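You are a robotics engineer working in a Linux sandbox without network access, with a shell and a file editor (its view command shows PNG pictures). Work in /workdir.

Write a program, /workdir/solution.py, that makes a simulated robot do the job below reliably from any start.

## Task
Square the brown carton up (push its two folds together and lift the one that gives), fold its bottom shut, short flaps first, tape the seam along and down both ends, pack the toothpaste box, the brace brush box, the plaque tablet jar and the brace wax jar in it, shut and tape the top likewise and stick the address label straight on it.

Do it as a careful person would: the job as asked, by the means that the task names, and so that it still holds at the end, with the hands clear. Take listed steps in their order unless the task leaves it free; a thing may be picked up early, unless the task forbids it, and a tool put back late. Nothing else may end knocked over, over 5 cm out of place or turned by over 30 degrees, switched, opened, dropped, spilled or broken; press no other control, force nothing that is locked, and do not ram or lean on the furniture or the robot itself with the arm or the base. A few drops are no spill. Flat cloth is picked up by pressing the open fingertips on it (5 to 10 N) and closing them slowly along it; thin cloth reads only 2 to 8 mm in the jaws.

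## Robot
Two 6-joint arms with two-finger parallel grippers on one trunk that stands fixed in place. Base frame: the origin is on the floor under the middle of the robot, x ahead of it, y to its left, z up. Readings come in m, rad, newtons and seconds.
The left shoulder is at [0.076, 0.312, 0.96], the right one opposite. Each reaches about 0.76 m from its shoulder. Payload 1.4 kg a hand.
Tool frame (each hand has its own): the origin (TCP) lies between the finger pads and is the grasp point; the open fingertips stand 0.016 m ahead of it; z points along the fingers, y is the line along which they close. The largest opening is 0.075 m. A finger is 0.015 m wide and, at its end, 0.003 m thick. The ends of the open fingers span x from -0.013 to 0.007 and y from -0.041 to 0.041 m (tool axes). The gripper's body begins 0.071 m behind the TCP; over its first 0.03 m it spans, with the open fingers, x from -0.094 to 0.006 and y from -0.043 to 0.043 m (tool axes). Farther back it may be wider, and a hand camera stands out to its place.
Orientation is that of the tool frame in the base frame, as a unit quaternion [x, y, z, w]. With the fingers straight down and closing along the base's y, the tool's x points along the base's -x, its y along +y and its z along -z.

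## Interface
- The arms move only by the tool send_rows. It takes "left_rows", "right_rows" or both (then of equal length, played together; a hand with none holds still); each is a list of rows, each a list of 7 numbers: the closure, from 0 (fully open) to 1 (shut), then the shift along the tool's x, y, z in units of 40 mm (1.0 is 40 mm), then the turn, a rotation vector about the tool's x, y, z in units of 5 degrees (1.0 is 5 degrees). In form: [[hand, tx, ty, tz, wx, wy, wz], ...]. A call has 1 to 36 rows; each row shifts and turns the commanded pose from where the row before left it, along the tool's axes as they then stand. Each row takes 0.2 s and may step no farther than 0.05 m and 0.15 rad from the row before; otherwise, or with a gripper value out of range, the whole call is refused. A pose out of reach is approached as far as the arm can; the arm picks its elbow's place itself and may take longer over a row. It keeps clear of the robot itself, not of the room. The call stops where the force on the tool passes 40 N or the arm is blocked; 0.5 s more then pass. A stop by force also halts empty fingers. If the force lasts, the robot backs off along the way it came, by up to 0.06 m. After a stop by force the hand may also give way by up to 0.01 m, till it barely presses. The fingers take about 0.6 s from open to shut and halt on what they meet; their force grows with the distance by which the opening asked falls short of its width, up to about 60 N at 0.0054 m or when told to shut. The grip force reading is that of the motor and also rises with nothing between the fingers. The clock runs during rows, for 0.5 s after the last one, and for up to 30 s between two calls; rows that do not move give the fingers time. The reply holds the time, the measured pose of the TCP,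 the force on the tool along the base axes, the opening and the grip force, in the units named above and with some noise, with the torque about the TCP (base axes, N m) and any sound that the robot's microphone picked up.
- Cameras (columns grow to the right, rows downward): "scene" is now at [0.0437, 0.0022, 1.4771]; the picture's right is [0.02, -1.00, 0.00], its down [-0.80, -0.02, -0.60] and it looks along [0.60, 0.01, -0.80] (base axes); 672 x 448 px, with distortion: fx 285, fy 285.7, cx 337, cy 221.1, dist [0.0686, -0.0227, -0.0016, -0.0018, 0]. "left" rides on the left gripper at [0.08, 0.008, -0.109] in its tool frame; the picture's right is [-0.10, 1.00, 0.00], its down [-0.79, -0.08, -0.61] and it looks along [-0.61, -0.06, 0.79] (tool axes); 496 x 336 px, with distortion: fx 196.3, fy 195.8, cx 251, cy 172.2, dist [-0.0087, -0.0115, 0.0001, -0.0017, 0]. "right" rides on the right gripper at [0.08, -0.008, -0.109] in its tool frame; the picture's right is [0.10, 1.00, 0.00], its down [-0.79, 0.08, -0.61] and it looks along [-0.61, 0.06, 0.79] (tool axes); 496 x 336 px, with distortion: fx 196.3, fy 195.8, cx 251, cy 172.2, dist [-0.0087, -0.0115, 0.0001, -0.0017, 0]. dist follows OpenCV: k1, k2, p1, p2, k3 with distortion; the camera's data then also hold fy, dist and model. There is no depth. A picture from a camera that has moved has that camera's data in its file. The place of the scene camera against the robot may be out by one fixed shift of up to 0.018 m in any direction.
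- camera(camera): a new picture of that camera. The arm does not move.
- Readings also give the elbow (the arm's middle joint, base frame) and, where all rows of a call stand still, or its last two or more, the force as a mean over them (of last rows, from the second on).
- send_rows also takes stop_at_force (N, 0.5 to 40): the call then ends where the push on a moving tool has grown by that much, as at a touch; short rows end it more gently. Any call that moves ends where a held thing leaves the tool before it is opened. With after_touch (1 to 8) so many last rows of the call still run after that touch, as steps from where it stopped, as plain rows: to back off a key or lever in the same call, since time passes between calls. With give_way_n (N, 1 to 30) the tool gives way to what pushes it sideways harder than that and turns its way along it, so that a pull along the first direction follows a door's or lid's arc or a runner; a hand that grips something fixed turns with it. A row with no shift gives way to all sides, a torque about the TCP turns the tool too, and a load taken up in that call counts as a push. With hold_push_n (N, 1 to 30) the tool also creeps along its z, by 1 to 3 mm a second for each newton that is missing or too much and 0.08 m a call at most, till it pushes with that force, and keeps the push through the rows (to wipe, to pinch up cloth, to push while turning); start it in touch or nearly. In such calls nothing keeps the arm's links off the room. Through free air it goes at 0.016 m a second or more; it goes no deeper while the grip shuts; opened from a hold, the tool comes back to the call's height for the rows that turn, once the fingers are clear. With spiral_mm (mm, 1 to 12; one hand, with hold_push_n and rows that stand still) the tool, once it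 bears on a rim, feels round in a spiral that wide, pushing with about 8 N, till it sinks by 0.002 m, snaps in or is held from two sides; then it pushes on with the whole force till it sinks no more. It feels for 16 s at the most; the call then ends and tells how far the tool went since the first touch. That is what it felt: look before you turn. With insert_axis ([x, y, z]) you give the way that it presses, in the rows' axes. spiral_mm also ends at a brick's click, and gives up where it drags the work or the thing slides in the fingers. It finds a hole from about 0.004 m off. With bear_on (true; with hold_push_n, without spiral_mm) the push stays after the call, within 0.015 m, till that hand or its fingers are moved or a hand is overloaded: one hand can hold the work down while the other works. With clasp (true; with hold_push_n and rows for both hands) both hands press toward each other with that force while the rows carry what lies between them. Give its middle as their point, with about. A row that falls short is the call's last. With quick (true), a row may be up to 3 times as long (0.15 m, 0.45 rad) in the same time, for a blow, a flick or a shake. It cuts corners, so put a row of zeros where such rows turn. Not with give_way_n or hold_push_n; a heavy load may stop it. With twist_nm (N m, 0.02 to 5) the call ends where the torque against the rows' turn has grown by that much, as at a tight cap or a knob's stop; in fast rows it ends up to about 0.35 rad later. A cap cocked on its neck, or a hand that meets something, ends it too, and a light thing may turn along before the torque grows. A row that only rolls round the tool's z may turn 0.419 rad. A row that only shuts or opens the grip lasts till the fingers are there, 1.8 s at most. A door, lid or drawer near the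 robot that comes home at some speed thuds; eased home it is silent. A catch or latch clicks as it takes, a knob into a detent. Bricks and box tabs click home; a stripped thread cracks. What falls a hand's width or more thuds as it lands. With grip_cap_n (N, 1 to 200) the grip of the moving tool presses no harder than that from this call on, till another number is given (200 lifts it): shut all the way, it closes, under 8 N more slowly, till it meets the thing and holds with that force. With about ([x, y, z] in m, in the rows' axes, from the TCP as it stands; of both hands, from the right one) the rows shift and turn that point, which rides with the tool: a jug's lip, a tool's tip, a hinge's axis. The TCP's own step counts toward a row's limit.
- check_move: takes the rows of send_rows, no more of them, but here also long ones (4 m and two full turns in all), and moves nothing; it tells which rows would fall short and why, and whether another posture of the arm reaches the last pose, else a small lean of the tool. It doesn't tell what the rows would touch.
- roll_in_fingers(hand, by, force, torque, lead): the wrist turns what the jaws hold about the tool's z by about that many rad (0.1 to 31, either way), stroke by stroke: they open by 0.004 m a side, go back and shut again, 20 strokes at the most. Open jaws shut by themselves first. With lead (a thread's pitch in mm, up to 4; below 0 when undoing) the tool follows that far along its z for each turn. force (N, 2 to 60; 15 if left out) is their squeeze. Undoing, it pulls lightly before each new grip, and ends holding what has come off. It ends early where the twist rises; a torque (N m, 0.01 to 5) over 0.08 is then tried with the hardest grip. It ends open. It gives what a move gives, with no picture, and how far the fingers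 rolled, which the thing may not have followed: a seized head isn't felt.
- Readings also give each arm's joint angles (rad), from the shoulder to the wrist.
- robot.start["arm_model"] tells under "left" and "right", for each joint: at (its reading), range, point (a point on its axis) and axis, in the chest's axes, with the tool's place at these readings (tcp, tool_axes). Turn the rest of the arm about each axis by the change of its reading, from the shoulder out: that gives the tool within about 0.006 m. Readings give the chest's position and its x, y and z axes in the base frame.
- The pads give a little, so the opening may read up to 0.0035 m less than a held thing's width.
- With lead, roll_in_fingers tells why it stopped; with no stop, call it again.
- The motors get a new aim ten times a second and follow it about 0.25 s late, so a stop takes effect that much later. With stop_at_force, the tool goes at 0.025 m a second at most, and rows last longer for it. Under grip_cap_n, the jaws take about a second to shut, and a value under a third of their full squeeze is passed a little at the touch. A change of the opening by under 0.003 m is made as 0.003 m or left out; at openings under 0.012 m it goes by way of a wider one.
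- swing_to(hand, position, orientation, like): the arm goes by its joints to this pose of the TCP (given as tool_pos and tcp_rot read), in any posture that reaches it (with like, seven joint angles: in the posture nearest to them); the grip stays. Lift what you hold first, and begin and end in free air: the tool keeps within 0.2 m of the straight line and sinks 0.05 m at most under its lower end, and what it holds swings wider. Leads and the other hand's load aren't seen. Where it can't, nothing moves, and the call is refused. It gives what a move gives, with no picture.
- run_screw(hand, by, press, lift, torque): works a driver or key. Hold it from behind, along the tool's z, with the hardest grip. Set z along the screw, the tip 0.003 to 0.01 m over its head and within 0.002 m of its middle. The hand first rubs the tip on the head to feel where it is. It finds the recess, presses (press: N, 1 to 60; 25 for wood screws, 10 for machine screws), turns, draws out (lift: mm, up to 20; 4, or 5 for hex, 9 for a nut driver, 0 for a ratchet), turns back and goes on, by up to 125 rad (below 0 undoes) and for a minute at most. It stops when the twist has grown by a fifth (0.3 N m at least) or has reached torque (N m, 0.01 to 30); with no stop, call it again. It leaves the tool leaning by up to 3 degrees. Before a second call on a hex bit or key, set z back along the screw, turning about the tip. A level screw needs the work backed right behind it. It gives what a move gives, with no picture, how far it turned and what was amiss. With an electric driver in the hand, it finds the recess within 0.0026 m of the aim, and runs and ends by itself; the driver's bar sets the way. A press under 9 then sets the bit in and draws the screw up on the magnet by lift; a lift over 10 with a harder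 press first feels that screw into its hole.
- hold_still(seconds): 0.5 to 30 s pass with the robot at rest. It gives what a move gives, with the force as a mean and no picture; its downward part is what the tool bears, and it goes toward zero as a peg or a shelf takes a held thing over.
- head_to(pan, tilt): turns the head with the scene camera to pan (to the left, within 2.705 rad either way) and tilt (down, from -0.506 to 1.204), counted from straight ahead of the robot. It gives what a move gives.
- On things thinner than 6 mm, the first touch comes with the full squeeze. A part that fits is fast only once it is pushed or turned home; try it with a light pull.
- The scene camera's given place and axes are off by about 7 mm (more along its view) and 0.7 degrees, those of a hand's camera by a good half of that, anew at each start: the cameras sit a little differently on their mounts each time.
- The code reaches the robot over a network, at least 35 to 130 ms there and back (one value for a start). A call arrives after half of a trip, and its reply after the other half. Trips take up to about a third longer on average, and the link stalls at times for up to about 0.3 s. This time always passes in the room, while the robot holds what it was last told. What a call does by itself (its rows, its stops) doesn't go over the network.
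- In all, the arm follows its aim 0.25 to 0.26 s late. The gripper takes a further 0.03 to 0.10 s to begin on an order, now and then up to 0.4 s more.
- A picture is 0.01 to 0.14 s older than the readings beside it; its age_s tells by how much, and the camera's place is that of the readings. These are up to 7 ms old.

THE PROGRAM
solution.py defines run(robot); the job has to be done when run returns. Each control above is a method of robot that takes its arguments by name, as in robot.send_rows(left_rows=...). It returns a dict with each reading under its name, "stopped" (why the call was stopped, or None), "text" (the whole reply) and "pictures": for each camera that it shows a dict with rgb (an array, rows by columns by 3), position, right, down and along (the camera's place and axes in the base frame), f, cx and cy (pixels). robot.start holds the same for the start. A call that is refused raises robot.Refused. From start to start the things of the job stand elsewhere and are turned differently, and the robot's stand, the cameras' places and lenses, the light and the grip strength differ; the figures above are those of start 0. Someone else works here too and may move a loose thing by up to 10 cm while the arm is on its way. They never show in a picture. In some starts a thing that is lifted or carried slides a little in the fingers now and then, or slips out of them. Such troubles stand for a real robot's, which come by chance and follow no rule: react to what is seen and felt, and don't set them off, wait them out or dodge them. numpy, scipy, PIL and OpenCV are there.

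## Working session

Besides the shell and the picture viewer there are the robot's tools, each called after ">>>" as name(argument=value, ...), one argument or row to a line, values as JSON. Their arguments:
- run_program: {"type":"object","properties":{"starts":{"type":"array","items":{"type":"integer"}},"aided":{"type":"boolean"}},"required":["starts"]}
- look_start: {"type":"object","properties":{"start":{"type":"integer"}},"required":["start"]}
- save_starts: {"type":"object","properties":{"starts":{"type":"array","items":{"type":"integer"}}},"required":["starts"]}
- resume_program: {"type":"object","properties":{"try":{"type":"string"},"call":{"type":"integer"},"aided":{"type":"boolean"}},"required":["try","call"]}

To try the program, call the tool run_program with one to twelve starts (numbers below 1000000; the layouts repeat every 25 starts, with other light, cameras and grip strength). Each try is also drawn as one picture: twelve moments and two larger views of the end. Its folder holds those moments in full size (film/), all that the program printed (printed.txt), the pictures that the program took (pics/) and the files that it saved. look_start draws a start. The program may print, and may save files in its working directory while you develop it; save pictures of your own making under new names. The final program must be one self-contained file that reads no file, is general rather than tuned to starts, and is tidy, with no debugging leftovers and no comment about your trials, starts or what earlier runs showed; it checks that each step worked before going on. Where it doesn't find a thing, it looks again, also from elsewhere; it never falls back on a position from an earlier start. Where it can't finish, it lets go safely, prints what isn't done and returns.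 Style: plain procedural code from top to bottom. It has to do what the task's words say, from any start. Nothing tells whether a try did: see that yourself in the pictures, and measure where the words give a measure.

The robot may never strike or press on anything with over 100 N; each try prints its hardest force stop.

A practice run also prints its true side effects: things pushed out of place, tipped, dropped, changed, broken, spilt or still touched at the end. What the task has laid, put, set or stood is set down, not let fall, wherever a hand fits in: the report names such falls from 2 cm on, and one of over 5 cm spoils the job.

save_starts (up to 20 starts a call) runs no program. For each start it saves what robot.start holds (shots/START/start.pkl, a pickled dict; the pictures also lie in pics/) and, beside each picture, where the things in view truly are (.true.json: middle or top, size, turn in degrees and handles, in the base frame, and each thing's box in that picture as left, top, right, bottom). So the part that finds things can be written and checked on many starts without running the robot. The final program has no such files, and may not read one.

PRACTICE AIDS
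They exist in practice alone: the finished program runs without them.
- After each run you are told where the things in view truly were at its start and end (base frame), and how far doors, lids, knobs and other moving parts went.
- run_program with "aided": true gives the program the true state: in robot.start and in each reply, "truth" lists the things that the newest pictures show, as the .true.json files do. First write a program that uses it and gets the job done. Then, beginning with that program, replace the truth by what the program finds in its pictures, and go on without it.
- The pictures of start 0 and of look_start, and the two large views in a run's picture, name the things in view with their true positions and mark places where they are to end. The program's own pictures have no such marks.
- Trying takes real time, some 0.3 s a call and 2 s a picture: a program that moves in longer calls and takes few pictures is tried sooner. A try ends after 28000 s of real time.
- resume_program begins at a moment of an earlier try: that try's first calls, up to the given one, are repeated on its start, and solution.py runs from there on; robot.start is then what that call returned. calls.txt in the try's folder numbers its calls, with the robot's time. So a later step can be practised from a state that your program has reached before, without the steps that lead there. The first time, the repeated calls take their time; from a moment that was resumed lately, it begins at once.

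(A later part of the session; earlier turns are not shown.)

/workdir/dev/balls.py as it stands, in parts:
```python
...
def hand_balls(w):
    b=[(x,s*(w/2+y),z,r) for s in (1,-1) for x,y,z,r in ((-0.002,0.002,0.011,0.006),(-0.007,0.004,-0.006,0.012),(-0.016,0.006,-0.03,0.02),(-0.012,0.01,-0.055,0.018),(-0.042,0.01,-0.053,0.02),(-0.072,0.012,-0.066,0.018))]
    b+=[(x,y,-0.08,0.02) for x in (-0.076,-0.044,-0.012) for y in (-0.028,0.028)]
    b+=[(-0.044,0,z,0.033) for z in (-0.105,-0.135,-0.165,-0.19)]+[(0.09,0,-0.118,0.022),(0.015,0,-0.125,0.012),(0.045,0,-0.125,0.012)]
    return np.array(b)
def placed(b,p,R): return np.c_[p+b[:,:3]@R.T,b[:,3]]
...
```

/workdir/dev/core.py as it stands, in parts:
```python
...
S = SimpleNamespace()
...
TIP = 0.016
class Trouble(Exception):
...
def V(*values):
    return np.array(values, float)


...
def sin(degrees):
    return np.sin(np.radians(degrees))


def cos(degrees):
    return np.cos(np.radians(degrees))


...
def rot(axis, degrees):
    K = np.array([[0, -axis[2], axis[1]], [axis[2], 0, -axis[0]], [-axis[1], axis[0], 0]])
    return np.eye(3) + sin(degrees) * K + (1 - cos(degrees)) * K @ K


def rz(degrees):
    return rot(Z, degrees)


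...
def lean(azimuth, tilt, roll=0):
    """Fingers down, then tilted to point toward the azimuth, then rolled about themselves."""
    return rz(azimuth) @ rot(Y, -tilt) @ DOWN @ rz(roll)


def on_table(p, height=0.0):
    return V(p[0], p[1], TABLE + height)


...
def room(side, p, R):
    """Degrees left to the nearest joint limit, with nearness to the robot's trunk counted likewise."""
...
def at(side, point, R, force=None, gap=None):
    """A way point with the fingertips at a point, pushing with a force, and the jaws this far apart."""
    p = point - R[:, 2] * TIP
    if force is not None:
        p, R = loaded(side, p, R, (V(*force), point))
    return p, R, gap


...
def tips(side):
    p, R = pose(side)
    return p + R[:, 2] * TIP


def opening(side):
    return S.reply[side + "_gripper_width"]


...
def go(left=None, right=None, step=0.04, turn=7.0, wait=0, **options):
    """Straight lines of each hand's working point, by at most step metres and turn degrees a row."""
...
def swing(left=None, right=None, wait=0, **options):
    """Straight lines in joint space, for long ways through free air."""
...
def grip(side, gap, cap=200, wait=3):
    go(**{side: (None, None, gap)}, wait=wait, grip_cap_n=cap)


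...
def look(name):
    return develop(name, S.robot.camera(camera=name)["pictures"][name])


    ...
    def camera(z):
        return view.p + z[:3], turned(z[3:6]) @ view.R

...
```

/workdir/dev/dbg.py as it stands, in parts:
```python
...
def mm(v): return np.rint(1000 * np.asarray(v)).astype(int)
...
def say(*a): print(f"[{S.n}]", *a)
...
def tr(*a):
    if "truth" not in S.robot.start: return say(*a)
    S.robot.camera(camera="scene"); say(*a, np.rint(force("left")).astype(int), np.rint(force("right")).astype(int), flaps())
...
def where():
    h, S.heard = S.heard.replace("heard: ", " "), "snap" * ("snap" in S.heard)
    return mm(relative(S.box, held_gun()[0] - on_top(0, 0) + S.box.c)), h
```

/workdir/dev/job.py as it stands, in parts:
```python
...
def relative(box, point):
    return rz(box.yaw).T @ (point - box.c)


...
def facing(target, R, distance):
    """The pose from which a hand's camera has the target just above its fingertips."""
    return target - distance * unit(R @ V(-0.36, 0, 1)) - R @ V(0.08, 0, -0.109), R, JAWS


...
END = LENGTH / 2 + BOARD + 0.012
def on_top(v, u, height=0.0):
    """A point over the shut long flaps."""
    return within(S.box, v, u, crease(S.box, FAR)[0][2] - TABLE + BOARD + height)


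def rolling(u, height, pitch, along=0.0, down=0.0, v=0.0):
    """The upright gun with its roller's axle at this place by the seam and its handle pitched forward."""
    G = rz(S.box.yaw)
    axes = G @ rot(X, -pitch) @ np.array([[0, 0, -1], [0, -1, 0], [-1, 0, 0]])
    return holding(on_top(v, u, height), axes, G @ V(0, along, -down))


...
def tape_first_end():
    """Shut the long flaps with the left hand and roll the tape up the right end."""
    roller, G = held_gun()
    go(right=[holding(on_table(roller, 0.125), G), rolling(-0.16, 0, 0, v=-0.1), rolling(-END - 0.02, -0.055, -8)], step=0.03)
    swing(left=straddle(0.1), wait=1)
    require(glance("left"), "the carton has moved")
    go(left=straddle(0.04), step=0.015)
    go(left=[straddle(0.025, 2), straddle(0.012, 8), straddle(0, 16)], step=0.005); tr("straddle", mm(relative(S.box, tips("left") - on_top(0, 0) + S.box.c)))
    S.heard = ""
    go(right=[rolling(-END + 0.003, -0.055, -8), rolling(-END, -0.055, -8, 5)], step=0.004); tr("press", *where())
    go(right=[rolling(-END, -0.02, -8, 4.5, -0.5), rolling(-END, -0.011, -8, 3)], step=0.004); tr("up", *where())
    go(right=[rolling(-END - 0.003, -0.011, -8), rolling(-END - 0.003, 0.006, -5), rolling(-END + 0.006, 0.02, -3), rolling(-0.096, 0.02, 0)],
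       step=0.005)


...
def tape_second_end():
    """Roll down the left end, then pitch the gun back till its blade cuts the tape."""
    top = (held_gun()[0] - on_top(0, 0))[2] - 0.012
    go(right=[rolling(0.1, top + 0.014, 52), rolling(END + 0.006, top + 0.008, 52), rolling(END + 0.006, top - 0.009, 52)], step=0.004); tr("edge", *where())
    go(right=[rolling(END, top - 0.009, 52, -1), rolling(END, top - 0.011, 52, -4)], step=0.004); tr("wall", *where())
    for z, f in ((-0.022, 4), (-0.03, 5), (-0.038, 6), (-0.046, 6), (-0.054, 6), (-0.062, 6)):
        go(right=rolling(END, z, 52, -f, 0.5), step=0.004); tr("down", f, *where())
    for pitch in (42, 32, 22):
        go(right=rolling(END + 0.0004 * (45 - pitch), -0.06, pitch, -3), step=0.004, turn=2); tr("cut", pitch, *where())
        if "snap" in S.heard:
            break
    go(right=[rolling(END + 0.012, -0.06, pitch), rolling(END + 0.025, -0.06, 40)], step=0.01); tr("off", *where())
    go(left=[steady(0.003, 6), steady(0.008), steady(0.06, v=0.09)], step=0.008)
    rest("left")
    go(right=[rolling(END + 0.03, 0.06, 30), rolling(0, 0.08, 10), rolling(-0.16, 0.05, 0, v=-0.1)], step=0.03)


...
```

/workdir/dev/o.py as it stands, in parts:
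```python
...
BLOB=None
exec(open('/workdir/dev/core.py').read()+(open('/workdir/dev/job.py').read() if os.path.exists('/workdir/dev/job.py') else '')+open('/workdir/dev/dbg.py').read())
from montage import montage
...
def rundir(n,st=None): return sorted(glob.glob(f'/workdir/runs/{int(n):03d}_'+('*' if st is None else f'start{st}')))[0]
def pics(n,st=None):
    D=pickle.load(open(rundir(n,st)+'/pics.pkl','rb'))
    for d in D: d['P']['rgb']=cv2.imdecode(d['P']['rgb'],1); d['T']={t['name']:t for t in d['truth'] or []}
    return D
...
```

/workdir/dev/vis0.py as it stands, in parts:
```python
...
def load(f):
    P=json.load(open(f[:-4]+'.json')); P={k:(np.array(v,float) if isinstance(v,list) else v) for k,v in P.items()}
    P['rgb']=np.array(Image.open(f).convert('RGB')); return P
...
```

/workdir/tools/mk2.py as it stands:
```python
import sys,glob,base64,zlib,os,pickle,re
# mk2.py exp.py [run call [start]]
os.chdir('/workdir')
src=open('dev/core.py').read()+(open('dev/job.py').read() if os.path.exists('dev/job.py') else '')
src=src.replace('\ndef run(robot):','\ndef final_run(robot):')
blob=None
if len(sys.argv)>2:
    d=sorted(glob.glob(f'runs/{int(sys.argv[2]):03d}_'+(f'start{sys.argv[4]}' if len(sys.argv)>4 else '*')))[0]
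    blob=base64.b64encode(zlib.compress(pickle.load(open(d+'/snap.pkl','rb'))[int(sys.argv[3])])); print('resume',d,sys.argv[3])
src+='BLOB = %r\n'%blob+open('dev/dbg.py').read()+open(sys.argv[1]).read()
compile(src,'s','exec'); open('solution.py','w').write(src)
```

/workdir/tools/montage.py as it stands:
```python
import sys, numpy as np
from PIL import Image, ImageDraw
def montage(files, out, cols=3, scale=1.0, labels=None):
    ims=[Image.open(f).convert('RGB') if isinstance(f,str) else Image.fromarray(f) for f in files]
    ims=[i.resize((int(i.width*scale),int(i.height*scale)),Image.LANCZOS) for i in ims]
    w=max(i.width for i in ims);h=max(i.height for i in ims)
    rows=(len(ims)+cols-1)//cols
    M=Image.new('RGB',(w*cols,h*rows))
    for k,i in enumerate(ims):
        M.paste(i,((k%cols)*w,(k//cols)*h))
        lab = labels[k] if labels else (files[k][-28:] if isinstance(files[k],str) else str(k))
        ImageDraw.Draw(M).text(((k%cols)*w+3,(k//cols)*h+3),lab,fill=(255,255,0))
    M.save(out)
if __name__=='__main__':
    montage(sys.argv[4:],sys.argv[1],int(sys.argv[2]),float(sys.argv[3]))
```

>>> resume_program(
  try="runs/072_start1",
  call=211,
  aided=true,
)

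```text
start 1: the program ran to its end; ended at 466 s after 35 calls; force stops 0; side effects: none; picture: runs/073_start1/film.png
truly, at the start (base frame, m): brown carton middle [0.454, 0.01, 0.742], turned -90.0 degrees; toothpaste box middle [0.559, 0.249, 0.759], turned -91.0 degrees; brown carton inside top [0.409, 0.01, 0.813], turned -90.0 degrees; brace brush box middle [0.476, 0.251, 0.755], turned -91.0 degrees; plaque tablet jar middle [0.382, 0.292, 0.764], turned -91.0 degrees; brace wax jar middle [0.381, 0.214, 0.76], turned -91.0 degrees; address label middle [0.452, -0.475, 0.815], turned -99.0 degrees; folded teal t-shirt middle [0.444, 0.482, 0.792], turned -90.0 degrees; folded teal t-shirt middle [0.445, 0.483, 0.771], turned -89.0 degrees; label feeder middle [0.483, -0.479, 0.777], turned -99.0 degrees; folded teal t-shirt middle [0.449, 0.476, 0.75], turned -91.0 degrees; red tape gun middle [0.463, -0.299, 0.769], turned 2.0 degrees; brown carton back bottom flap middle [0.368, -0.13, 0.751], turned to 0.0 degrees (shut 90.0, open 0.0); white goods tray middle [0.461, 0.251, 0.745], turned -91.0 degrees; brown carton back wall middle [0.454, -0.13, 0.751], turned to 178.0 degrees (shut 90.0, open 0.0)
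truly, at the end (base frame, m): brown carton middle [0.41, -0.066, 0.861], turned -36.0 degrees; toothpaste box middle [0.559, 0.249, 0.759], turned -91.0 degrees; brown carton inside top [0.452, -0.008, 0.906], turned -36.0 degrees; brace brush box middle [0.476, 0.251, 0.755], turned -91.0 degrees; plaque tablet jar middle [0.382, 0.292, 0.764], turned -91.0 degrees; brace wax jar middle [0.381, 0.214, 0.76], turned -91.0 degrees; address label middle [0.452, -0.475, 0.815], turned -99.0 degrees; folded teal t-shirt middle [0.444, 0.482, 0.792], turned -90.0 degrees; red tape gun middle [0.344, -0.345, 0.769], turned 60.0 degrees; folded teal t-shirt middle [0.445, 0.483, 0.771], turned -89.0 degrees; folded teal t-shirt middle [0.449, 0.476, 0.75], turned -91.0 degrees; label feeder middle [0.483, -0.479, 0.777], turned -99.0 degrees; white goods tray middle [0.461, 0.251, 0.745], turned -91.0 degrees; brown carton left wall middle [0.373, 0.05, 0.861], turned to 87.3 degrees (shut 90.0, open 0.0)
truly, parts that move: brown carton back bottom flap turns from 90 (shut) to 0 (open) degrees: 0 at the start, 0 to 90.4 on the way, 90.3 at the end; brown carton back wall turns from 90 (shut) to 0 (open) degrees: 178 at the start, 92.7 to 178 on the way, 92.7 at the end; brown carton left wall turns from 90 (shut) to 0 (open) degrees: 87.2 at the start, 87.2 to 87.3 on the way, 87.3 at the end; brown carton front top flap turns from 90 (shut) to 0 (open) degrees: 1.3 at the start, 1.3 to 1.4 on the way, 1.4 at the end; brown carton right wall turns from 90 (shut) to 0 (open) degrees: 87.2 at the start, 87.2 to 87.3 on the way, 87.3 at the end; brown carton front bottom flap turns from 90 (shut) to 0 (open) degrees: 53.2 at the start, 53.2 to 90.4 on the way, 90.3 at the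 end; brown carton right bottom flap turns from 90 (shut) to 0 (open) degrees: 90.8 at the start, 90.8 to 90.8 on the way, 90.8 at the end; brown carton right top flap turns from 90 (shut) to 0 (open) degrees: -0 at the start, -0 to -0 on the way, -0 at the end
[213] edge [ -1 122  -8]  [ 0  0 14] [ 1 -2 -3] BBF=90 FBF=90 LBF=92 LW=87 |[410 -66 861] -36 90
[215] wall [ -5 111 -12]  [ 1  1 13] [-2  3 -5] BBF=90 FBF=90 LBF=92 LW=87 |[410 -66 861] -36 90
[217] down 4 [ -5 112 -18]  rip [ 1  0 13] [-4  1 -4] BBF=90 FBF=90 LBF=92 LW=87 |[410 -66 861] -36 90
[219] down 5 [ -6 111 -25]  rip [ 0  1 14] [-3  4 -3] BBF=90 FBF=90 LBF=92 LW=87 |[410 -66 861] -36 90
[221] down 6 [ -5 110 -33]  [ 0  0 13] [-5  3 -5] BBF=90 FBF=90 LBF=92 LW=87 |[410 -66 861] -36 90
[223] down 6 [ -6 111 -41]  [ 0  0 12] [-3  4 -3] BBF=90 FBF=90 LBF=92 LW=87 RBF=91 |[410 -66 861] -36 90
[225] down 6 [ -5 111 -49]  rip [ 1  0 14] [-4  4 -3] BBF=90 FBF=90 LBF=92 LW=87 |[410 -66 861] -36 90
[227] down 6 [ -6 111 -56]  [ 0  0 13] [-4  3 -3] BBF=90 FBF=90 LBF=92 LW=87 |[410 -66 861] -36 90
[229] cut 42 [ -5 111 -58]  [-1  0 14] [-2  1 -4] BBF=90 FBF=90 LBF=92 LW=87 |[410 -66 861] -36 90
[230] !!  heard: snap
[231] cut 32 [ -3 114 -56]  snap [ 0  1 14] [-2  2 -3] BBF=90 FBF=90 LBF=92 LW=87 |[410 -66 861] -36 90
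[233] off [ -5 142 -60] snap [-1  0 14] [-1  0 -4] BBF=90 FBF=90 LBF=92 LW=87 |[410 -66 861] -36 90
```

```bash
cd /workdir; cat > tools/hp.py <<'E'
# hp.py run [count] [start] : last hand pictures, turned upright
import sys
exec(open('/workdir/dev/o.py').read())
D=pics(sys.argv[1], sys.argv[3] if len(sys.argv)>3 else None); k=int(sys.argv[2]) if len(sys.argv)>2 else 2
L=[d for d in D if d['name']!='scene'][-k:]
montage([np.ascontiguousarray(d['P']['rgb'][::-1,::-1]) for d in L],'/workdir/tmp/m.png',min(k,3),1.3 if k<3 else 1,[f"{d['n']} {d['name']}" for d in L])
E
python3 tools/hp.py 73
```

```text
(no output)
```

View /workdir/tmp/m.png

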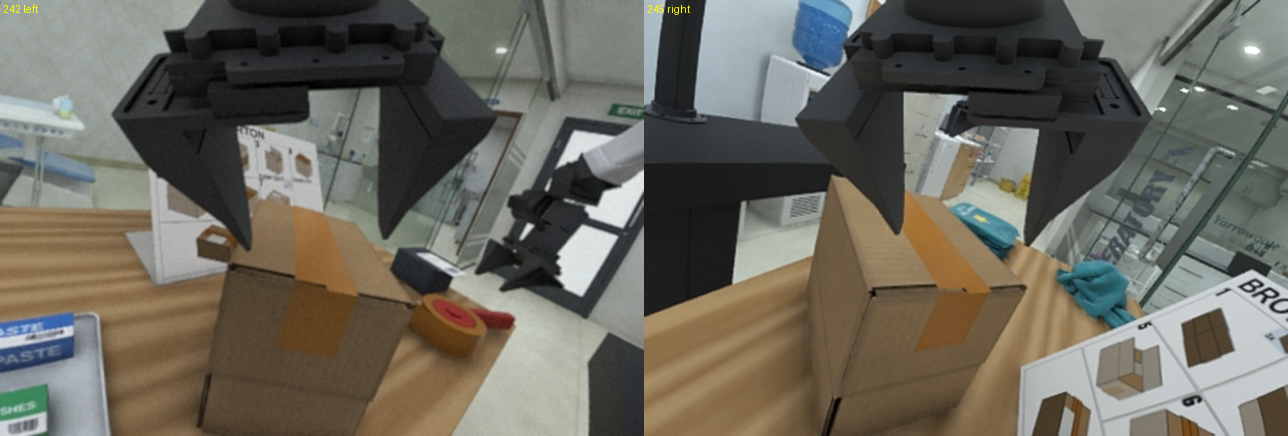

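```bash
cd /workdir
python3 - <<'E'
s=open('dev/job.py').read()
a=s.index('    go(right=[rolling(END, top - 0.009, 52, -1)')
b=s.index('    for pitch in (42, 32, 22):')
s=s[:a]+'''    go(right=[rolling(END, top - 0.009, 52, -1), rolling(END, top - 0.011, 52, -4), rolling(END, top - 0.014, 52, -6, 0.5),
              rolling(END, -0.062, 52, -6, 0.5)], step=0.004); tr("down", *where())
'''+s[b:]
s=s.replace('''rolling(-END, -0.055, -8, 5)], step=0.004)''','''rolling(-END, -0.055, -8, 6)], step=0.004)''')
s=s.replace('''[rolling(-END, -0.02, -8, 4.5, -0.5), rolling(-END, -0.011, -8, 3)]''','''[rolling(-END, -0.02, -8, 6, -0.5), rolling(-END, -0.012, -8, 5)]''')
open('dev/job.py','w').write(s)
E
cat > tmp/t.py <<'E'
exec(open('dev/o.py').read())
snap=pickle.load(open(rundir(73)+'/snap.pkl','rb')); print(max(snap))
for k,v in pickle.loads(snap[max(snap)]).items(): setattr(S,k,v)
print(S.feeder)
import json
F=[]
for st in range(20):
    fs=glob.glob(f'shots/{st}/pics/*.true.json')
    T={}
    for f in fs:
        j=json.load(open(f)); 
        for t in (j if isinstance(j,list) else j.get('things',[])): T[t['name']]=t
    if 'address label' in T: 
        t=T['address label']; print(st,t['centre'],t['yaw'],t['size'], T.get('white goods tray',{}).get('centre'), T.get('label feeder',{}).get('centre'),T.get('red tape gun',{}).get('centre'))
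E
python3 tmp/t.py; ls shots | head -30
```

```text
246
namespace(c=array([ 0.49 , -0.484,  0.74 ]), yaw=82.64762703919875, misfit=0.07063152527473196)
0 [0.503, -0.472, 0.815] -88.0 [0.066, 0.102, 0.0] None None None
1 [0.452, -0.475, 0.815] -99.0 [0.066, 0.102, 0.0] [0.461, 0.251, 0.745] [0.483, -0.479, 0.777] [0.463, -0.299, 0.769]
2 [0.426, -0.485, 0.815] -94.0 [0.066, 0.102, 0.0] None None None
3 [0.483, -0.469, 0.815] -89.0 [0.066, 0.102, 0.0] None None None
4 [0.514, -0.378, 0.815] -86.0 [0.066, 0.102, 0.0] None None [0.573, -0.198, 0.769]
5 [0.503, -0.472, 0.815] -94.0 [0.066, 0.102, 0.0] None None [0.502, -0.303, 0.769]
6 [0.509, -0.435, 0.815] -87.0 [0.066, 0.102, 0.0] [0.46, 0.29, 0.745] [0.541, -0.434, 0.777] [0.473, -0.28, 0.769]
7 [0.427, -0.38, 0.815] -88.0 [0.066, 0.102, 0.0] None None [0.545, -0.209, 0.769]
8 [0.531, -0.434, 0.815] -83.0 [0.066, 0.102, 0.0] [0.51, 0.29, 0.745] None None
9 [0.422, -0.474, 0.815] -89.0 [0.066, 0.102, 0.0] [0.41, 0.24, 0.745] None None
10 [0.445, -0.432, 0.815] -95.0 [0.066, 0.102, 0.0] None None [0.502, -0.26, 0.769]
11 [0.421, -0.47, 0.815] -96.0 [0.066, 0.102, 0.0] None None [0.454, -0.288, 0.769]
12 [0.408, -0.468, 0.815] -92.0 [0.066, 0.102, 0.0] None [0.44, -0.469, 0.777] [0.47, -0.32, 0.769]
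13 [0.412, -0.482, 0.815] -91.0 [0.066, 0.102, 0.0] None None None
14 [0.507, -0.484, 0.815] -94.0 [0.066, 0.102, 0.0] None None None
15 [0.431, -0.486, 0.815] -92.0 [0.066, 0.102, 0.0] [0.51, 0.24, 0.745] [0.463, -0.487, 0.777] [0.518, -0.315, 0.769]
16 [0.359, -0.48, 0.815] -90.0 [0.066, 0.102, 0.0] [0.41, 0.24, 0.745] None None
17 [0.396, -0.533, 0.815] -81.0 [0.066, 0.102, 0.0] None None None
18 [0.548, -0.487, 0.815] -85.0 [0.066, 0.102, 0.0] None None None
19 [0.409, -0.491, 0.815] -92.0 [0.066, 0.102, 0.0] None [0.441, -0.492, 0.777] [0.393, -0.344, 0.769]
0
1
10
11
12
13
14
15
16
17
18
19
2
3
4
5
6
7
8
9
```

```bash
cd /workdir; cat > tmp/t.py <<'E'
exec(open('dev/o.py').read())
Ls=[(0.359,-0.48,0),(0.396,-0.533,9),(0.548,-0.487,5),(0.427,-0.38,2),(0.514,-0.378,4),(0.452,-0.475,-9),(0.33,-0.48,-9),(0.6,-0.5,-9)]
def rm(side,tip,R): return room(side,tip-TIP*R[:,2],R)
for roll in (90,-90):
  for d in (0,15,30,45):
    print('roll',roll,'pitch',d)
    for sl in (-75,-60,-45,-30,-15,0,15,30):
        def Rr(yaw): return rz(yaw)@rot(Y,d)@lean(sl,90,roll)
        f=[rm('right',V(x,y,0.815)+rz(a)@V(-0.036,0,0),Rr(a)) for x,y,a in Ls]
        out=[]
        for yaw in (54,72,90,110,130):
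          o=[]
          for ax in (yaw+90,yaw-90):
            o.append(min(rm('right',V(0.46,y,0.86)+rz(ax)@V(-0.036,0,0),Rr(ax)) for y in (-0.06,0.02)))
          out.append(np.rint(o).astype(int))
        print('  ',sl,np.rint(f).astype(int),*out)
E
python3 tmp/t.py
```

```text
roll 90 pitch 0
   -75 [-62 -51 -12  -2 -18 -26 -63   6] [  4 -70] [  6 -70] [-69 -69] [-70 -68] [-70 -44]
   -60 [-75 -54 -20 -52 -28 -37 -80  -2] [  8 -70] [-68 -69] [-69 -68] [-70 -53] [-71 -18]
   -45 [-79 -49 -23 -64 -37 -47 -89  -8] [-68 -69] [-69 -69] [-70 -67] [-71 -13] [-71 -26]
   -30 [-71 -39 -22 -70 -41 -50 -86 -12] [-69 -69] [-70 -68] [-70 -44] [-71 -23] [-71 -32]
   -15 [-56 -32 -16 -65 -38 -47 -72 -11] [-70 -68] [-70 -52] [-71 -18] [-71 -30] [-71 -32]
   0 [-47 -25  -8 -53 -30 -37 -54  -6] [-70 -67] [-71 -13] [-71 -26] [-71 -33] [-71 -26]
   15 [-39 -33   2 -39 -20 -26 -52   2] [-70  -9] [-71 -22] [-71 -31] [-71 -29] [-71 -16]
   30 [-20 -49   8 -26  -9 -14 -25  12] [-71 -18] [-71 -28] [-71 -30] [-71 -21] [-71  -6]
roll 90 pitch 15
   -75 [-46 -41   1 -48   4   0 -17   7] [ 17 -69] [  8 -68] [-43 -66] [-62 -63] [-66 -57]
   -60 [-61 -40  -2 -14   0  -8 -61  22] [ 12 -65] [-18 -64] [-52 -60] [-61 -28] [-64   2]
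   -45 [-65 -29  -3 -38 -11 -21 -80  15] [  9 -61] [-44 -57] [-55 -39] [-60 -38] [-63   1]
   -30 [-48 -19   2 -47 -14 -24 -73  12] [-37 -55] [-51 -45] [-57 -53] [-60   5] [-62   1]
   -15 [-29 -12  11 -38 -10 -18 -41  14] [-48 -45] [-55 -60] [-58 -13] [-60   6] [-61   2]
   0 [-22  -2  25 -18   1 -11 -29  20] [-53 -45] [-57 -27] [-59   7] [-60   2] [-61   9]
   15 [ -8   6  27 -10  16  -3 -19  31] [-57 -39] [-59   0] [-60   1] [-61   3] [-61  19]
   30 [ -6  -1  14  11  21  12 -12  28] [-60  -4] [-61  -2] [-62  -3] [-62   9] [-61  26]
roll 90 pitch 30
   -75 [-21 -28  18 -55  -6 -11  -5   8] [ 26 -67] [ 11 -66] [-21 -64] [-55 -59] [-62 -46]
   -60 [-31 -18  20   6  22  22 -20  25] [ 19 -61] [ 13 -59] [-36 -53] [-51 -55] [-58  -7]
   -45 [-28  -4  23   6  23  11 -41  30] [ 19 -54] [-24 -48] [-41 -46] [-50 -38] [-55  15]
   -30 [-11  -4  30  -1  21   9 -25  33] [-16 -45] [-34 -41] [-44 -56] [-50  -6] [-53  23]
   -15 [-3  2 41  0 22 12 -5 36] [-30 -35] [-40 -58] [-46 -25] [-50   9] [-51  24]
   0 [ 3 13 50  9 30 14  1 40] [-39 -59] [-45 -37] [-48  -6] [-50  16] [-51  29]
   15 [ 5 21 36 17 42 15  4 45] [-45 -48] [-49 -16] [-50   5] [-51  21] [-50  38]
   30 [ 8 15 25 25 29 25 -2 34] [-50 -24] [-52  -4] [-53  10] [-52  25] [-51  32]
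roll 90 pitch 45
   -75 [  1 -12  21 -41  -9 -12  -6   5] [ 32 -66] [ 15 -65] [  9 -62] [-48 -57] [-59 -61]
   -60 [ 1  7 40 10 21 20  2 23] [ 27 -58] [ 19 -55] [-21 -49] [-42 -61] [-51  -9]
   -45 [ 1  8 43 14 30 25 -3 30] [ 29 -48] [-10 -43] [-27 -60] [-40 -32] [-46  12]
   -30 [ 6 15 46 11 31 23 -1 35] [  0 -38] [-20 -58] [-31 -46] [-39  -9] [-43  22]
   -15 [16 23 54 14 33 26  7 39] [-18 -50] [-28 -56] [-34 -26] [-39   5] [-41  29]
   0 [24 28 60 22 41 34 17 44] [-28 -58] [-33 -39] [-37 -12] [-40  13] [-40  35]
   15 [21 33 46 34 51 38 21 50] [-35 -51] [-39 -24] [-40  -2] [-41  19] [-40  40]
   30 [24 18 36 36 38 37 12 41] [-42 -35] [-44 -14] [-44   4] [-43  24] [-40  40]
roll -90 pitch 0
   -75 [-35 -31   5 -21   1  -6 -35   5] [-11 -71] [  0 -70] [-56 -70] [-68 -69] [-69 -68]
   -60 [-49 -43  -5 -27  -9 -16 -49  16] [ -3 -70] [-50 -70] [-68 -69] [-69 -68] [-70   0]
   -45 [-65 -52 -14 -40 -20 -28 -66   5] [-44 -70] [-68 -70] [-69 -69] [-70   0] [-70  -9]
   -30 [-77 -54 -21 -54 -30 -39 -82  -3] [-68 -70] [-69 -69] [-70 -68] [-70  -5] [-71 -19]
   -15 [-78 -48 -23 -66 -38 -48 -90  -9] [-68 -69] [-69 -68] [-70   0] [-71 -15] [-71 -28]
   0 [-68 -37 -21 -70 -41 -50 -84 -12] [-69 -69] [-70   4] [-70 -10] [-71 -24] [-71 -32]
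   15 [-53 -12 -15 -63 -37 -45 -68 -10] [-70   3] [-70  -6] [-71 -19] [-71 -31] [-71 -31]
   30 [-21 -23  -6 -50 -28 -35 -42  -5] [-70  -1] [-71 -15] [-71 -27] [-71 -32] [-71 -24]
roll -90 pitch 15
   -75 [-14 -23  18   2   3   3   3   5] [ -3 -67] [ -6 -66] [-46 -65] [-61 -61] [-64 -39]
   -60 [-29 -30  11  12  18  14 -17  20] [-13 -64] [-42 -61] [-53 -57] [-60 -41] [-63   9]
   -45 [-46 -35   5  -8   6  -1 -42  28] [-37 -59] [-46 -54] [-55 -42] [-60   9] [-62   4]
   -30 [-59 -31   1 -26  -4 -13 -65  20] [-26 -53] [-52 -41] [-57   9] [-60   7] [-61  -1]
   -15 [-57 -18   2 -41 -11 -21 -77  15] [-50 -42] [-56 -12] [-59  16] [-60   5] [-61   1]
   0 [-29  -9   9 -44 -12 -21 -58  14] [-55 -17] [-58  15] [-60  10] [-61   4] [-61   2]
   15 [-27 -59  10 -26  -3 -13 -21  18] [-59  14] [-60  11] [-61   6] [-61   2] [-61   6]
   30 [-32 -17 -11  -5  10  -7 -42  17] [-61  10] [-62   4] [-63   2] [-62   0] [-61  16]
roll -90 pitch 30
   -75 [  8 -15  18   6   6   6   6   7] [-12 -64] [-32 -62] [-59 -60] [-53 -54] [-59 -28]
   -60 [ -4 -15  22  15  19  19   3  21] [-38 -57] [-60 -54] [-37 -48] [-50 -29] [-56  13]
   -45 [-15 -12  21  19  35  29  -7  33] [-54 -50] [-20 -43] [-42 -29] [-50  19] [-53  18]
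   -30 [-22  -2  19   2  27  20 -24  29] [-35 -40] [-37 -27] [-45   8] [-50  27] [-52  25]
   -15 [-13  -4  15   4  24   9 -29  26] [-34 -26] [-43 -10] [-47  29] [-50  29] [-51  25]
   0 [ -5 -22   9   0  21  12  -6  23] [-42 -10] [-47  30] [-49  33] [-50  25] [-50  24]
   15 [-31 -50  -1   4  13  10 -21  18] [-48  28] [-51  35] [-52  26] [-52  24] [-50  19]
   30 [-58 -44 -22 -12   0  -6 -57  10] [-53  34] [-54  26] [-54  24] [-53  23] [-51   8]
roll -90 pitch 45
   -75 [12 -6 16 10  9  9  9  9] [-30 -61] [-51 -59] [-48 -57] [-45 -50] [-55 -26]
   -60 [12  3 19 19 22 21 18 23] [-54 -53] [-54 -49] [ -7 -43] [-41 -26] [-49  19]
   -45 [ 7  2 19 29 37 37  9 34] [-61 -43] [-26 -37] [-29 -25] [-39  16] [-45  31]
   -30 [ 1 -1 16 19 31 30  1 30] [-40 -32] [-14 -22] [-33 -10] [-39  37] [-42  37]
   -15 [  4 -10  11  13  25  25  -1  26] [-26 -19] [-30 -10] [-36  41] [-39  45] [-41  30]
   0 [ -8 -24   5  12  19  17   2  21] [-32 -10] [-36  40] [-39  50] [-40  42] [-40  24]
   15 [-27 -43  -6   6  10   7 -18  15] [-39  44] [-42  50] [-42  43] [-42  37] [-40  16]
   30 [-50 -61 -22 -12  -3  -8 -42   6] [-46  48] [-47  40] [-46  35] [-44  33] [-41   5]
```

```bash
cd /workdir; cat > dev/e1.py <<'E'
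def main():
    t = None; f = S.feeder.c
    for R, d in ((lean(-20, 10), 0.2), (lean(-20, 45), 0.2), (lean(-50, 60, -70), 0.16)):
        w = facing(on_table(f - 0.04 * X, 0.075), R, d); say(room("right", *w[:2]))
        if room("right", *w[:2]) > 0: swing(right=w, wait=1); look("right")
    t = TRUTH["address label"]; say(t); c = V(*t["centre"]) + V(0.001, 0.005, 0); G = rz(t["yaw"] + 90)
    R = G @ rot(Y, 30) @ lean(-45, 90, 90); p = c + G @ V(-0.036, 0, 0)
    swing(right=at("right", p + G @ V(-0.04, 0.02, 0.04), R, gap=0.04), wait=1); look("right")
    go(right=[at("right", p + G @ V(-0.035, 0.01, 0), R), at("right", p - 0.003 * Z, R)], step=0.01, wait=1); look("right"); tr("astride", TRUTH["address label"])
    grip("right", 0.015); look("right"); grip("right", 0, cap=20); look("right"); tr("pinched", opening("right"), TRUTH["address label"])
    for d in (V(-0.01, 0, 0.01), V(-0.03, 0, 0.025), V(-0.07, 0, 0.05), V(-0.09, 0.0, 0.1)):
        go(right=at("right", p + G @ d, R), step=0.005, wait=1); look("right"); tr("pulled", TRUTH["address label"])
E
python3 tools/mk2.py dev/e1.py 73 246
```

```text
resume runs/073_start1 246
```

>>> resume_program(
  try="runs/073_start1",
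  call=246,
  aided=true,
)

```text
start 1: the program ran to its end; ended at 492 s after 23 calls; force stops 0; side effects: pk label is still touched; picture: runs/074_start1/film.png
truly, at the start (base frame, m): brown carton middle [0.454, 0.01, 0.742], turned -90.0 degrees; toothpaste box middle [0.559, 0.249, 0.759], turned -91.0 degrees; brown carton inside top [0.409, 0.01, 0.813], turned -90.0 degrees; brace brush box middle [0.476, 0.251, 0.755], turned -91.0 degrees; plaque tablet jar middle [0.382, 0.292, 0.764], turned -91.0 degrees; brace wax jar middle [0.381, 0.214, 0.76], turned -91.0 degrees; address label middle [0.452, -0.475, 0.815], turned -99.0 degrees; folded teal t-shirt middle [0.444, 0.482, 0.792], turned -90.0 degrees; folded teal t-shirt middle [0.445, 0.483, 0.771], turned -89.0 degrees; label feeder middle [0.483, -0.479, 0.777], turned -99.0 degrees; folded teal t-shirt middle [0.449, 0.476, 0.75], turned -91.0 degrees; red tape gun middle [0.463, -0.299, 0.769], turned 2.0 degrees; brown carton back bottom flap middle [0.368, -0.13, 0.751], turned to 0.0 degrees (shut 90.0, open 0.0); white goods tray middle [0.461, 0.251, 0.745], turned -91.0 degrees; brown carton back wall middle [0.454, -0.13, 0.751], turned to 178.0 degrees (shut 90.0, open 0.0)
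truly, at the end (base frame, m): brown carton middle [0.41, -0.066, 0.861], turned -36.0 degrees; toothpaste box middle [0.559, 0.249, 0.759], turned -91.0 degrees; brown carton inside top [0.452, -0.008, 0.906], turned -36.0 degrees; brace brush box middle [0.476, 0.251, 0.755], turned -91.0 degrees; plaque tablet jar middle [0.382, 0.292, 0.764], turned -91.0 degrees; brace wax jar middle [0.381, 0.214, 0.76], turned -91.0 degrees; address label middle [0.376, -0.462, 0.842], turned -98.0 degrees; label feeder middle [0.483, -0.479, 0.777], turned -99.0 degrees; red tape gun middle [0.365, -0.319, 0.769], turned 44.0 degrees; folded teal t-shirt middle [0.444, 0.482, 0.792], turned -90.0 degrees; folded teal t-shirt middle [0.445, 0.483, 0.771], turned -89.0 degrees; folded teal t-shirt middle [0.449, 0.476, 0.75], turned -91.0 degrees; white goods tray middle [0.461, 0.251, 0.745], turned -91.0 degrees; brown carton front top flap middle [0.411, -0.065, 0.775], turned to 1.4 degrees (shut 90.0, open 0.0); brown carton front bottom flap middle [0.431, -0.037, 0.912], turned to 90.3 degrees (shut 90.0, open 0.0); brown carton left wall middle [0.373, 0.05, 0.861], turned to 87.3 degrees (shut 90.0, open 0.0)
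truly, parts that move: brown carton back bottom flap turns from 90 (shut) to 0 (open) degrees: 0 at the start, 0 to 90.4 on the way, 90.3 at the end; brown carton back wall turns from 90 (shut) to 0 (open) degrees: 178 at the start, 92.7 to 178 on the way, 92.7 at the end; brown carton left bottom flap turns from 90 (shut) to 0 (open) degrees: 92 at the start, 92 to 92 on the way, 92 at the end; brown carton front bottom flap turns from 90 (shut) to 0 (open) degrees: 90.3 at the start, 90.3 to 90.3 on the way, 90.3 at the end; brown carton left wall turns from 90 (shut) to 0 (open) degrees: 87.2 at the start, 87.2 to 87.3 on the way, 87.3 at the end; brown carton back top flap turns from 90 (shut) to 0 (open) degrees: 1.1 at the start, 1 to 1.1 on the way, 1 at the end; brown carton left top flap turns from 90 (shut) to 0 (open) degrees: 0.7 at the start, 0.7 to 0.7 on the way, 0.7 at the end; brown carton front top flap turns from 90 (shut) to 0 (open) degrees: 1.3 at the start, 1.3 to 1.4 on the way, 1.4 at the end
[246] 30.954187931626876
[248] 39.49323827779841
[250] 39.3129374363219
[252] {'name': 'address label', 'centre': [0.452, -0.475, 0.815], 'size': [0.066, 0.102, 0.0], 'yaw': -99.0, 'tilt': 0, 'foot_top_z': [0.814, 0.816]}
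[257] astride {'name': 'address label', 'centre': [0.452, -0.475, 0.815], 'size': [0.066, 0.102, 0.0], 'yaw': -99.0, 'tilt': 0, 'foot_top_z': [0.814, 0.816]} [ 0 -2  1] [0 0 0] FBF=90 LW=87 |[410 -66 861] -36 90
[262] pinched 0.0003 {'name': 'address label', 'centre': [0.454, -0.475, 0.823], 'size': [0.066, 0.102, 0.0], 'yaw': -99.0, 'tilt': 1, 'foot_top_z': [0.815, 0.832]} [ 0  0 -1] [0 1 1] FBF=90 LW=87 |[410 -66 861] -36 90
[265] pulled {'name': 'address label', 'centre': [0.441, -0.472, 0.826], 'size': [0.066, 0.102, 0.0], 'yaw': -99.0, 'tilt': 7, 'foot_top_z': [0.815, 0.837]} [ 0  0 -1] [ 2  0 -3] FBF=90 LW=87 |[410 -66 861] -36 90
[268] pulled {'name': 'address label', 'centre': [0.418, -0.468, 0.832], 'size': [0.066, 0.102, 0.0], 'yaw': -98.0, 'tilt': 19, 'foot_top_z': [0.815, 0.85]} [0 0 1] [ 0  0 -1] FBF=90 LW=87 |[410 -66 861] -36 90
[269] !!  right hand out of reach, approached as far as the arm can: row 10 (row 10: joint 3 at its end (1 is at the shoulder); short by 0.005 m and 0.0 rad)
FAILED Trouble('a move was cut short (out of reach)') ['main:1212', 'go:259', 'travel:250', 'play:233', 'require:27']
```

```bash
cd /workdir; cat > tools/hp.py <<'E'
# hp.py run count [rot] [start] : last hand pictures
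import sys
exec(open('/workdir/dev/o.py').read())
D=pics(sys.argv[1], sys.argv[4] if len(sys.argv)>4 else None); k=int(sys.argv[2]); r=int(sys.argv[3]) if len(sys.argv)>3 else 0
L=[d for d in D if d['name']!='scene'][-k:]
montage([np.ascontiguousarray(np.rot90(d['P']['rgb'],r)) for d in L],'/workdir/tmp/m.png',min(k,3),1.3 if k<3 else 1,[f"{d['n']} {d['name']}" for d in L])
E
python3 tools/hp.py 74 9
```

```text
(no output)
```

View /workdir/tmp/m.png

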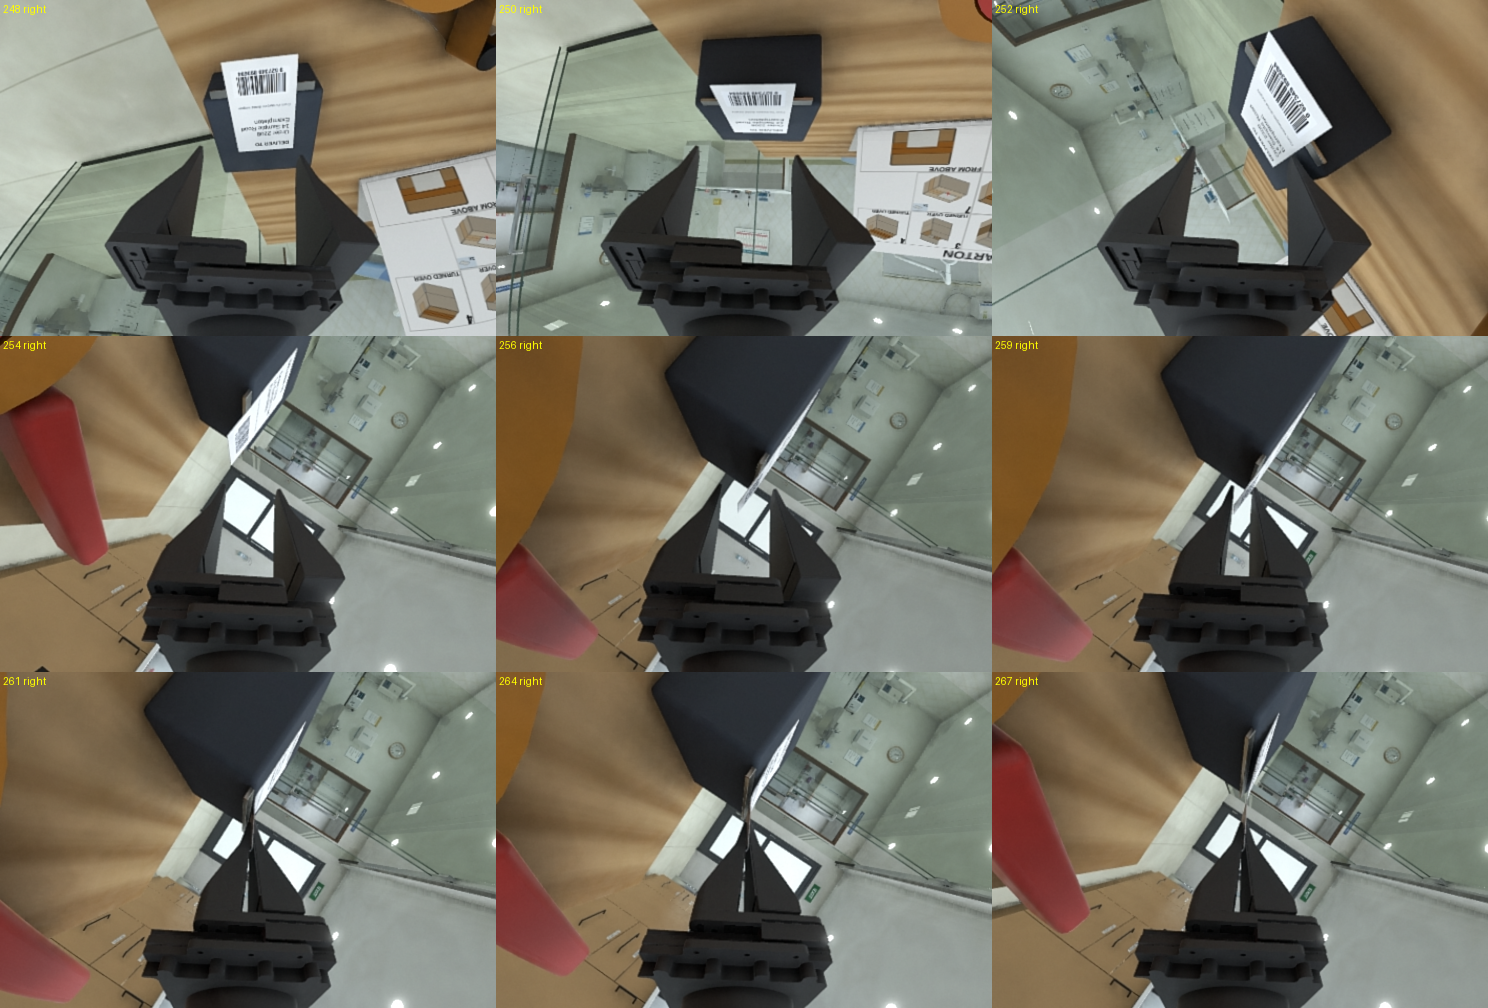

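```bash
cd /workdir
cat > tmp/t.py <<'E'
exec(open('dev/o.py').read()); exec(open('dev/balls.py').read())
Ls=[(0.359,-0.48,0),(0.396,-0.533,9),(0.548,-0.487,5),(0.427,-0.38,2),(0.514,-0.378,4),(0.452,-0.475,-9),(0.33,-0.48,-9),(0.6,-0.5,-9)]
def rm(side,tip,R): return room(side,tip-TIP*R[:,2],R)
for roll in (90,-90):
  for d in (45,60,75,90):
    print('roll',roll,'pitch',d)
    for sl in (-45,-30,-15,0,15):
        def Rr(yaw): return rz(yaw)@rot(Y,d)@lean(sl,90,roll)
        f=[rm('right',V(x,y,0.815)+rz(a)@V(-0.036,0,0),Rr(a)) for x,y,a in Ls]
        out=[]
        for yaw in (54,):
          for ax in (yaw+90,yaw-90):
            out.append(np.rint([min(rm('right',V(0.46,y,z)+rz(ax)@V(-0.036,0,0),Rr(ax)) for y in (-0.06,0.02)) for z in (0.85,0.9,0.95)]).astype(int))
        low=min((placed(hand_balls(0.03),-TIP*Rr(0)[:,2],Rr(0))@[0,0,1,-1])[6*2:])
        print('  ',sl,np.rint(f).astype(int),*out,mm(low))
E
python3 tmp/t.py
```

```text
roll 90 pitch 45
   -45 [ 1  8 43 14 30 25 -3 30] [29 29 29] [-48 -52 -56] 0
   -30 [ 6 15 46 11 31 23 -1 35] [  4 -10 -14] [-38 -41 -46] 23
   -15 [16 23 54 14 33 26  7 39] [-17 -22 -26] [-50 -50 -50] 28
   0 [24 28 60 22 41 34 17 44] [-27 -31 -36] [-58 -58 -58] 28
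   15 [21 33 46 34 51 38 21 50] [-34 -39 -43] [-51 -51 -51] 12
roll 90 pitch 60
   -45 [12 23 49 27 30 31 10 30] [41 41 41] [-45 -48 -53] 5
   -30 [17 33 52 25 37 37 12 35] [ 29  17 -10] [-52 -52 -52] 40
   -15 [27 41 56 28 44 41 20 40] [-10 -12 -17] [-61 -61 -61] 49
   0 [38 48 63 35 51 48 30 45] [-18 -22 -27] [-61 -61 -61] 49
   15 [33 40 47 46 59 54 33 49] [-26 -31 -35] [-51 -51 -51] 29
roll 90 pitch 75
   -45 [25 33 50 27 30 31 24 30] [53 53 52] [-60 -60 -60] 8
   -30 [31 44 53 37 38 39 27 36] [42 33 18] [-59 -59 -59] 47
   -15 [40 58 55 44 44 46 34 41] [-10 -10 -10] [-60 -60 -60] 65
   0 [51 49 41 51 50 52 43 33] [-10 -15 -20] [-55 -55 -55] 65
   15 [44 29 22 53 45 48 42 15] [-20 -24 -29] [-50 -50 -50] 43
roll 90 pitch 90
   -45 [39 45 45 27 30 31 38 -1] [65 65 62] [-55 -55 -55] 9
   -30 [ 46  57  41  36  37  38  42 -10] [53 45 33] [-53 -53 -53] 49
   -15 [ 53  51  29  44  37  41  48 -10] [ 16 -10 -10] [-51 -51 -51] 76
   0 [ 43  34  11  42  31  35  45 -10] [-10 -10 -14] [-50 -50 -50] 76
   15 [ 30  16 -10  34  22  27  35 -10] [-15 -20 -24] [-49 -49 -49] 53
roll -90 pitch 45
   -45 [ 7  2 19 29 37 37  9 34] [-61 -61 -61] [-42 -46 -50] -30
   -30 [ 1 -1 16 19 31 30  1 30] [-40 -40 -40] [-31 -35 -40] -8
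   -15 [  4 -10  11  13  25  25  -1  26] [-26 -26 -31] [-18 -22 -27] 12
   0 [ -8 -24   5  12  19  17   2  21] [-31 -36 -41] [-10 -10 -12] 28
   15 [-27 -43  -6   6  10   7 -18  15] [-38 -43 -48] [44 36 25] 28
roll -90 pitch 60
   -45 [16 -1 17 38 38 39 18 35] [-55 -55 -55] [-38 -42 -46] -22
   -30 [13 -5 14 30 31 31 12 30] [-42 -42 -42] [-27 -31 -36] 5
   -15 [  5 -12   9  26  25  24  12  25] [-33 -33 -33] [-15 -19 -24] 29
   0 [ -6 -23   3  18  18  16   3  20] [-28 -28 -32] [-10 -10 -11] 49
   15 [-21 -36  -6   6   9   7 -13  14] [-31 -35 -40] [41 31 18] 49
roll -90 pitch 75
   -45 [22 -4 16 41 38 39 28 35] [-48 -48 -48] [-36 -40 -44] -14
   -30 [14 -7 13 36 31 31 25 30] [-41 -41 -41] [-25 -30 -34] 16
   -15 [  6 -12   9  27  25  24  16  25] [-37 -37 -37] [-14 -19 -23] 43
   0 [ -3 -19   3  18  18  17   5  20] [-35 -35 -35] [-10 -10 -13] 65
   15 [-14 -28  -4   8  10   8  -7  14] [-35 -35 -35] [36 25  6] 65
roll -90 pitch 90
   -45 [ 22  -6  15  44  38  38  36 -10] [-42 -42 -42] [-36 -40 -45] -6
   -30 [15 -6 13 35 31 31 26  0] [-40 -40 -40] [-26 -31 -35] 25
   -15 [  8 -10  10  27  25  25  18 -10] [-40 -40 -40] [-16 -21 -26] 53
   0 [  1 -15   5  20  19  18   9 -10] [-41 -41 -41] [-10 -10 -16] 76
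   15 [ -8 -21  -1  11  12  10  -1 -10] [-44 -44 -44] [ 29  17 -10] 76
```

```bash
cd /workdir; cat > dev/e1.py <<'E'
def lab(): t = TRUTH["address label"]; return mm(relative(S.box, V(*t["centre"]) + V(0.001, 0.005, 0))), t["yaw"], t["tilt"], t["foot_top_z"]
def main():
    S.robot.camera(camera="scene")
    t = TRUTH["address label"]; c = V(*t["centre"]) + V(0.001, 0.005, 0); G = rz(t["yaw"] + 90)
    def R(G, pitch): return G @ rot(Y, pitch) @ lean(-35, 90, 90)
    p = c + G @ V(-0.036, 0, 0)
    swing(right=at("right", p + G @ V(-0.025, 0.01, 0.06), R(G, 48), gap=0.04), wait=1)
    go(right=[at("right", p + G @ V(-0.015, 0.005, 0.005), R(G, 48)), at("right", p + G @ V(0.002, 0, -0.005), R(G, 48))], step=0.01, wait=1); look("right"); tr("astride", *lab())
    grip("right", 0.015); grip("right", 0, cap=20); look("right"); tr("pinched", opening("right"), *lab())
    go(right=at("right", p + G @ V(-0.015, 0, 0.03), R(G, 55)), step=0.005); tr("pulled", *lab())
    go(right=at("right", p + G @ V(-0.02, 0, 0.12), R(G, 55)), step=0.008, wait=2); look("right"); tr("up", mm(tips("right")), TRUTH["address label"]["centre"], *lab())
    B = rz(S.box.yaw + 90); top = on_top(-0.031, 0.051)
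    def arc(a, pitch, L=0.087, up=0): return at("right", top + B @ V(-L * cos(a), 0, L * sin(a) + up), R(B, pitch))
    swing(right=arc(65, 62, up=0.03), left=facing(on_top(-0.03, 0, 0.02), lean(-30, 55), 0.2), wait=3); look("right"); look("left"); tr("over", mm(relative(S.box, tips("right"))), *lab())
    for a, pitch, up in ((65, 62, 0.01), (62, 60, -0.003), (50, 55, -0.003), (35, 50, -0.003), (20, 45, -0.003), (10, 42, -0.003)):
        go(right=arc(a, pitch, up=up), step=0.005); look("left"); tr("arc", a, mm(relative(S.box, tips("right"))), *lab())
    grip("right", 0.012); look("left"); tr("open", *lab())
    go(right=at("right", top + B @ V(-0.12, 0, 0.015), R(B, 42)), step=0.005); look("left"); tr("back", *lab())
    go(right=at("right", top + B @ V(-0.13, 0, 0.06), R(B, 60)), step=0.01); look("left"); tr("away", *lab())
E
python3 tools/mk2.py dev/e1.py 73 246
```

```text
resume runs/073_start1 246
```

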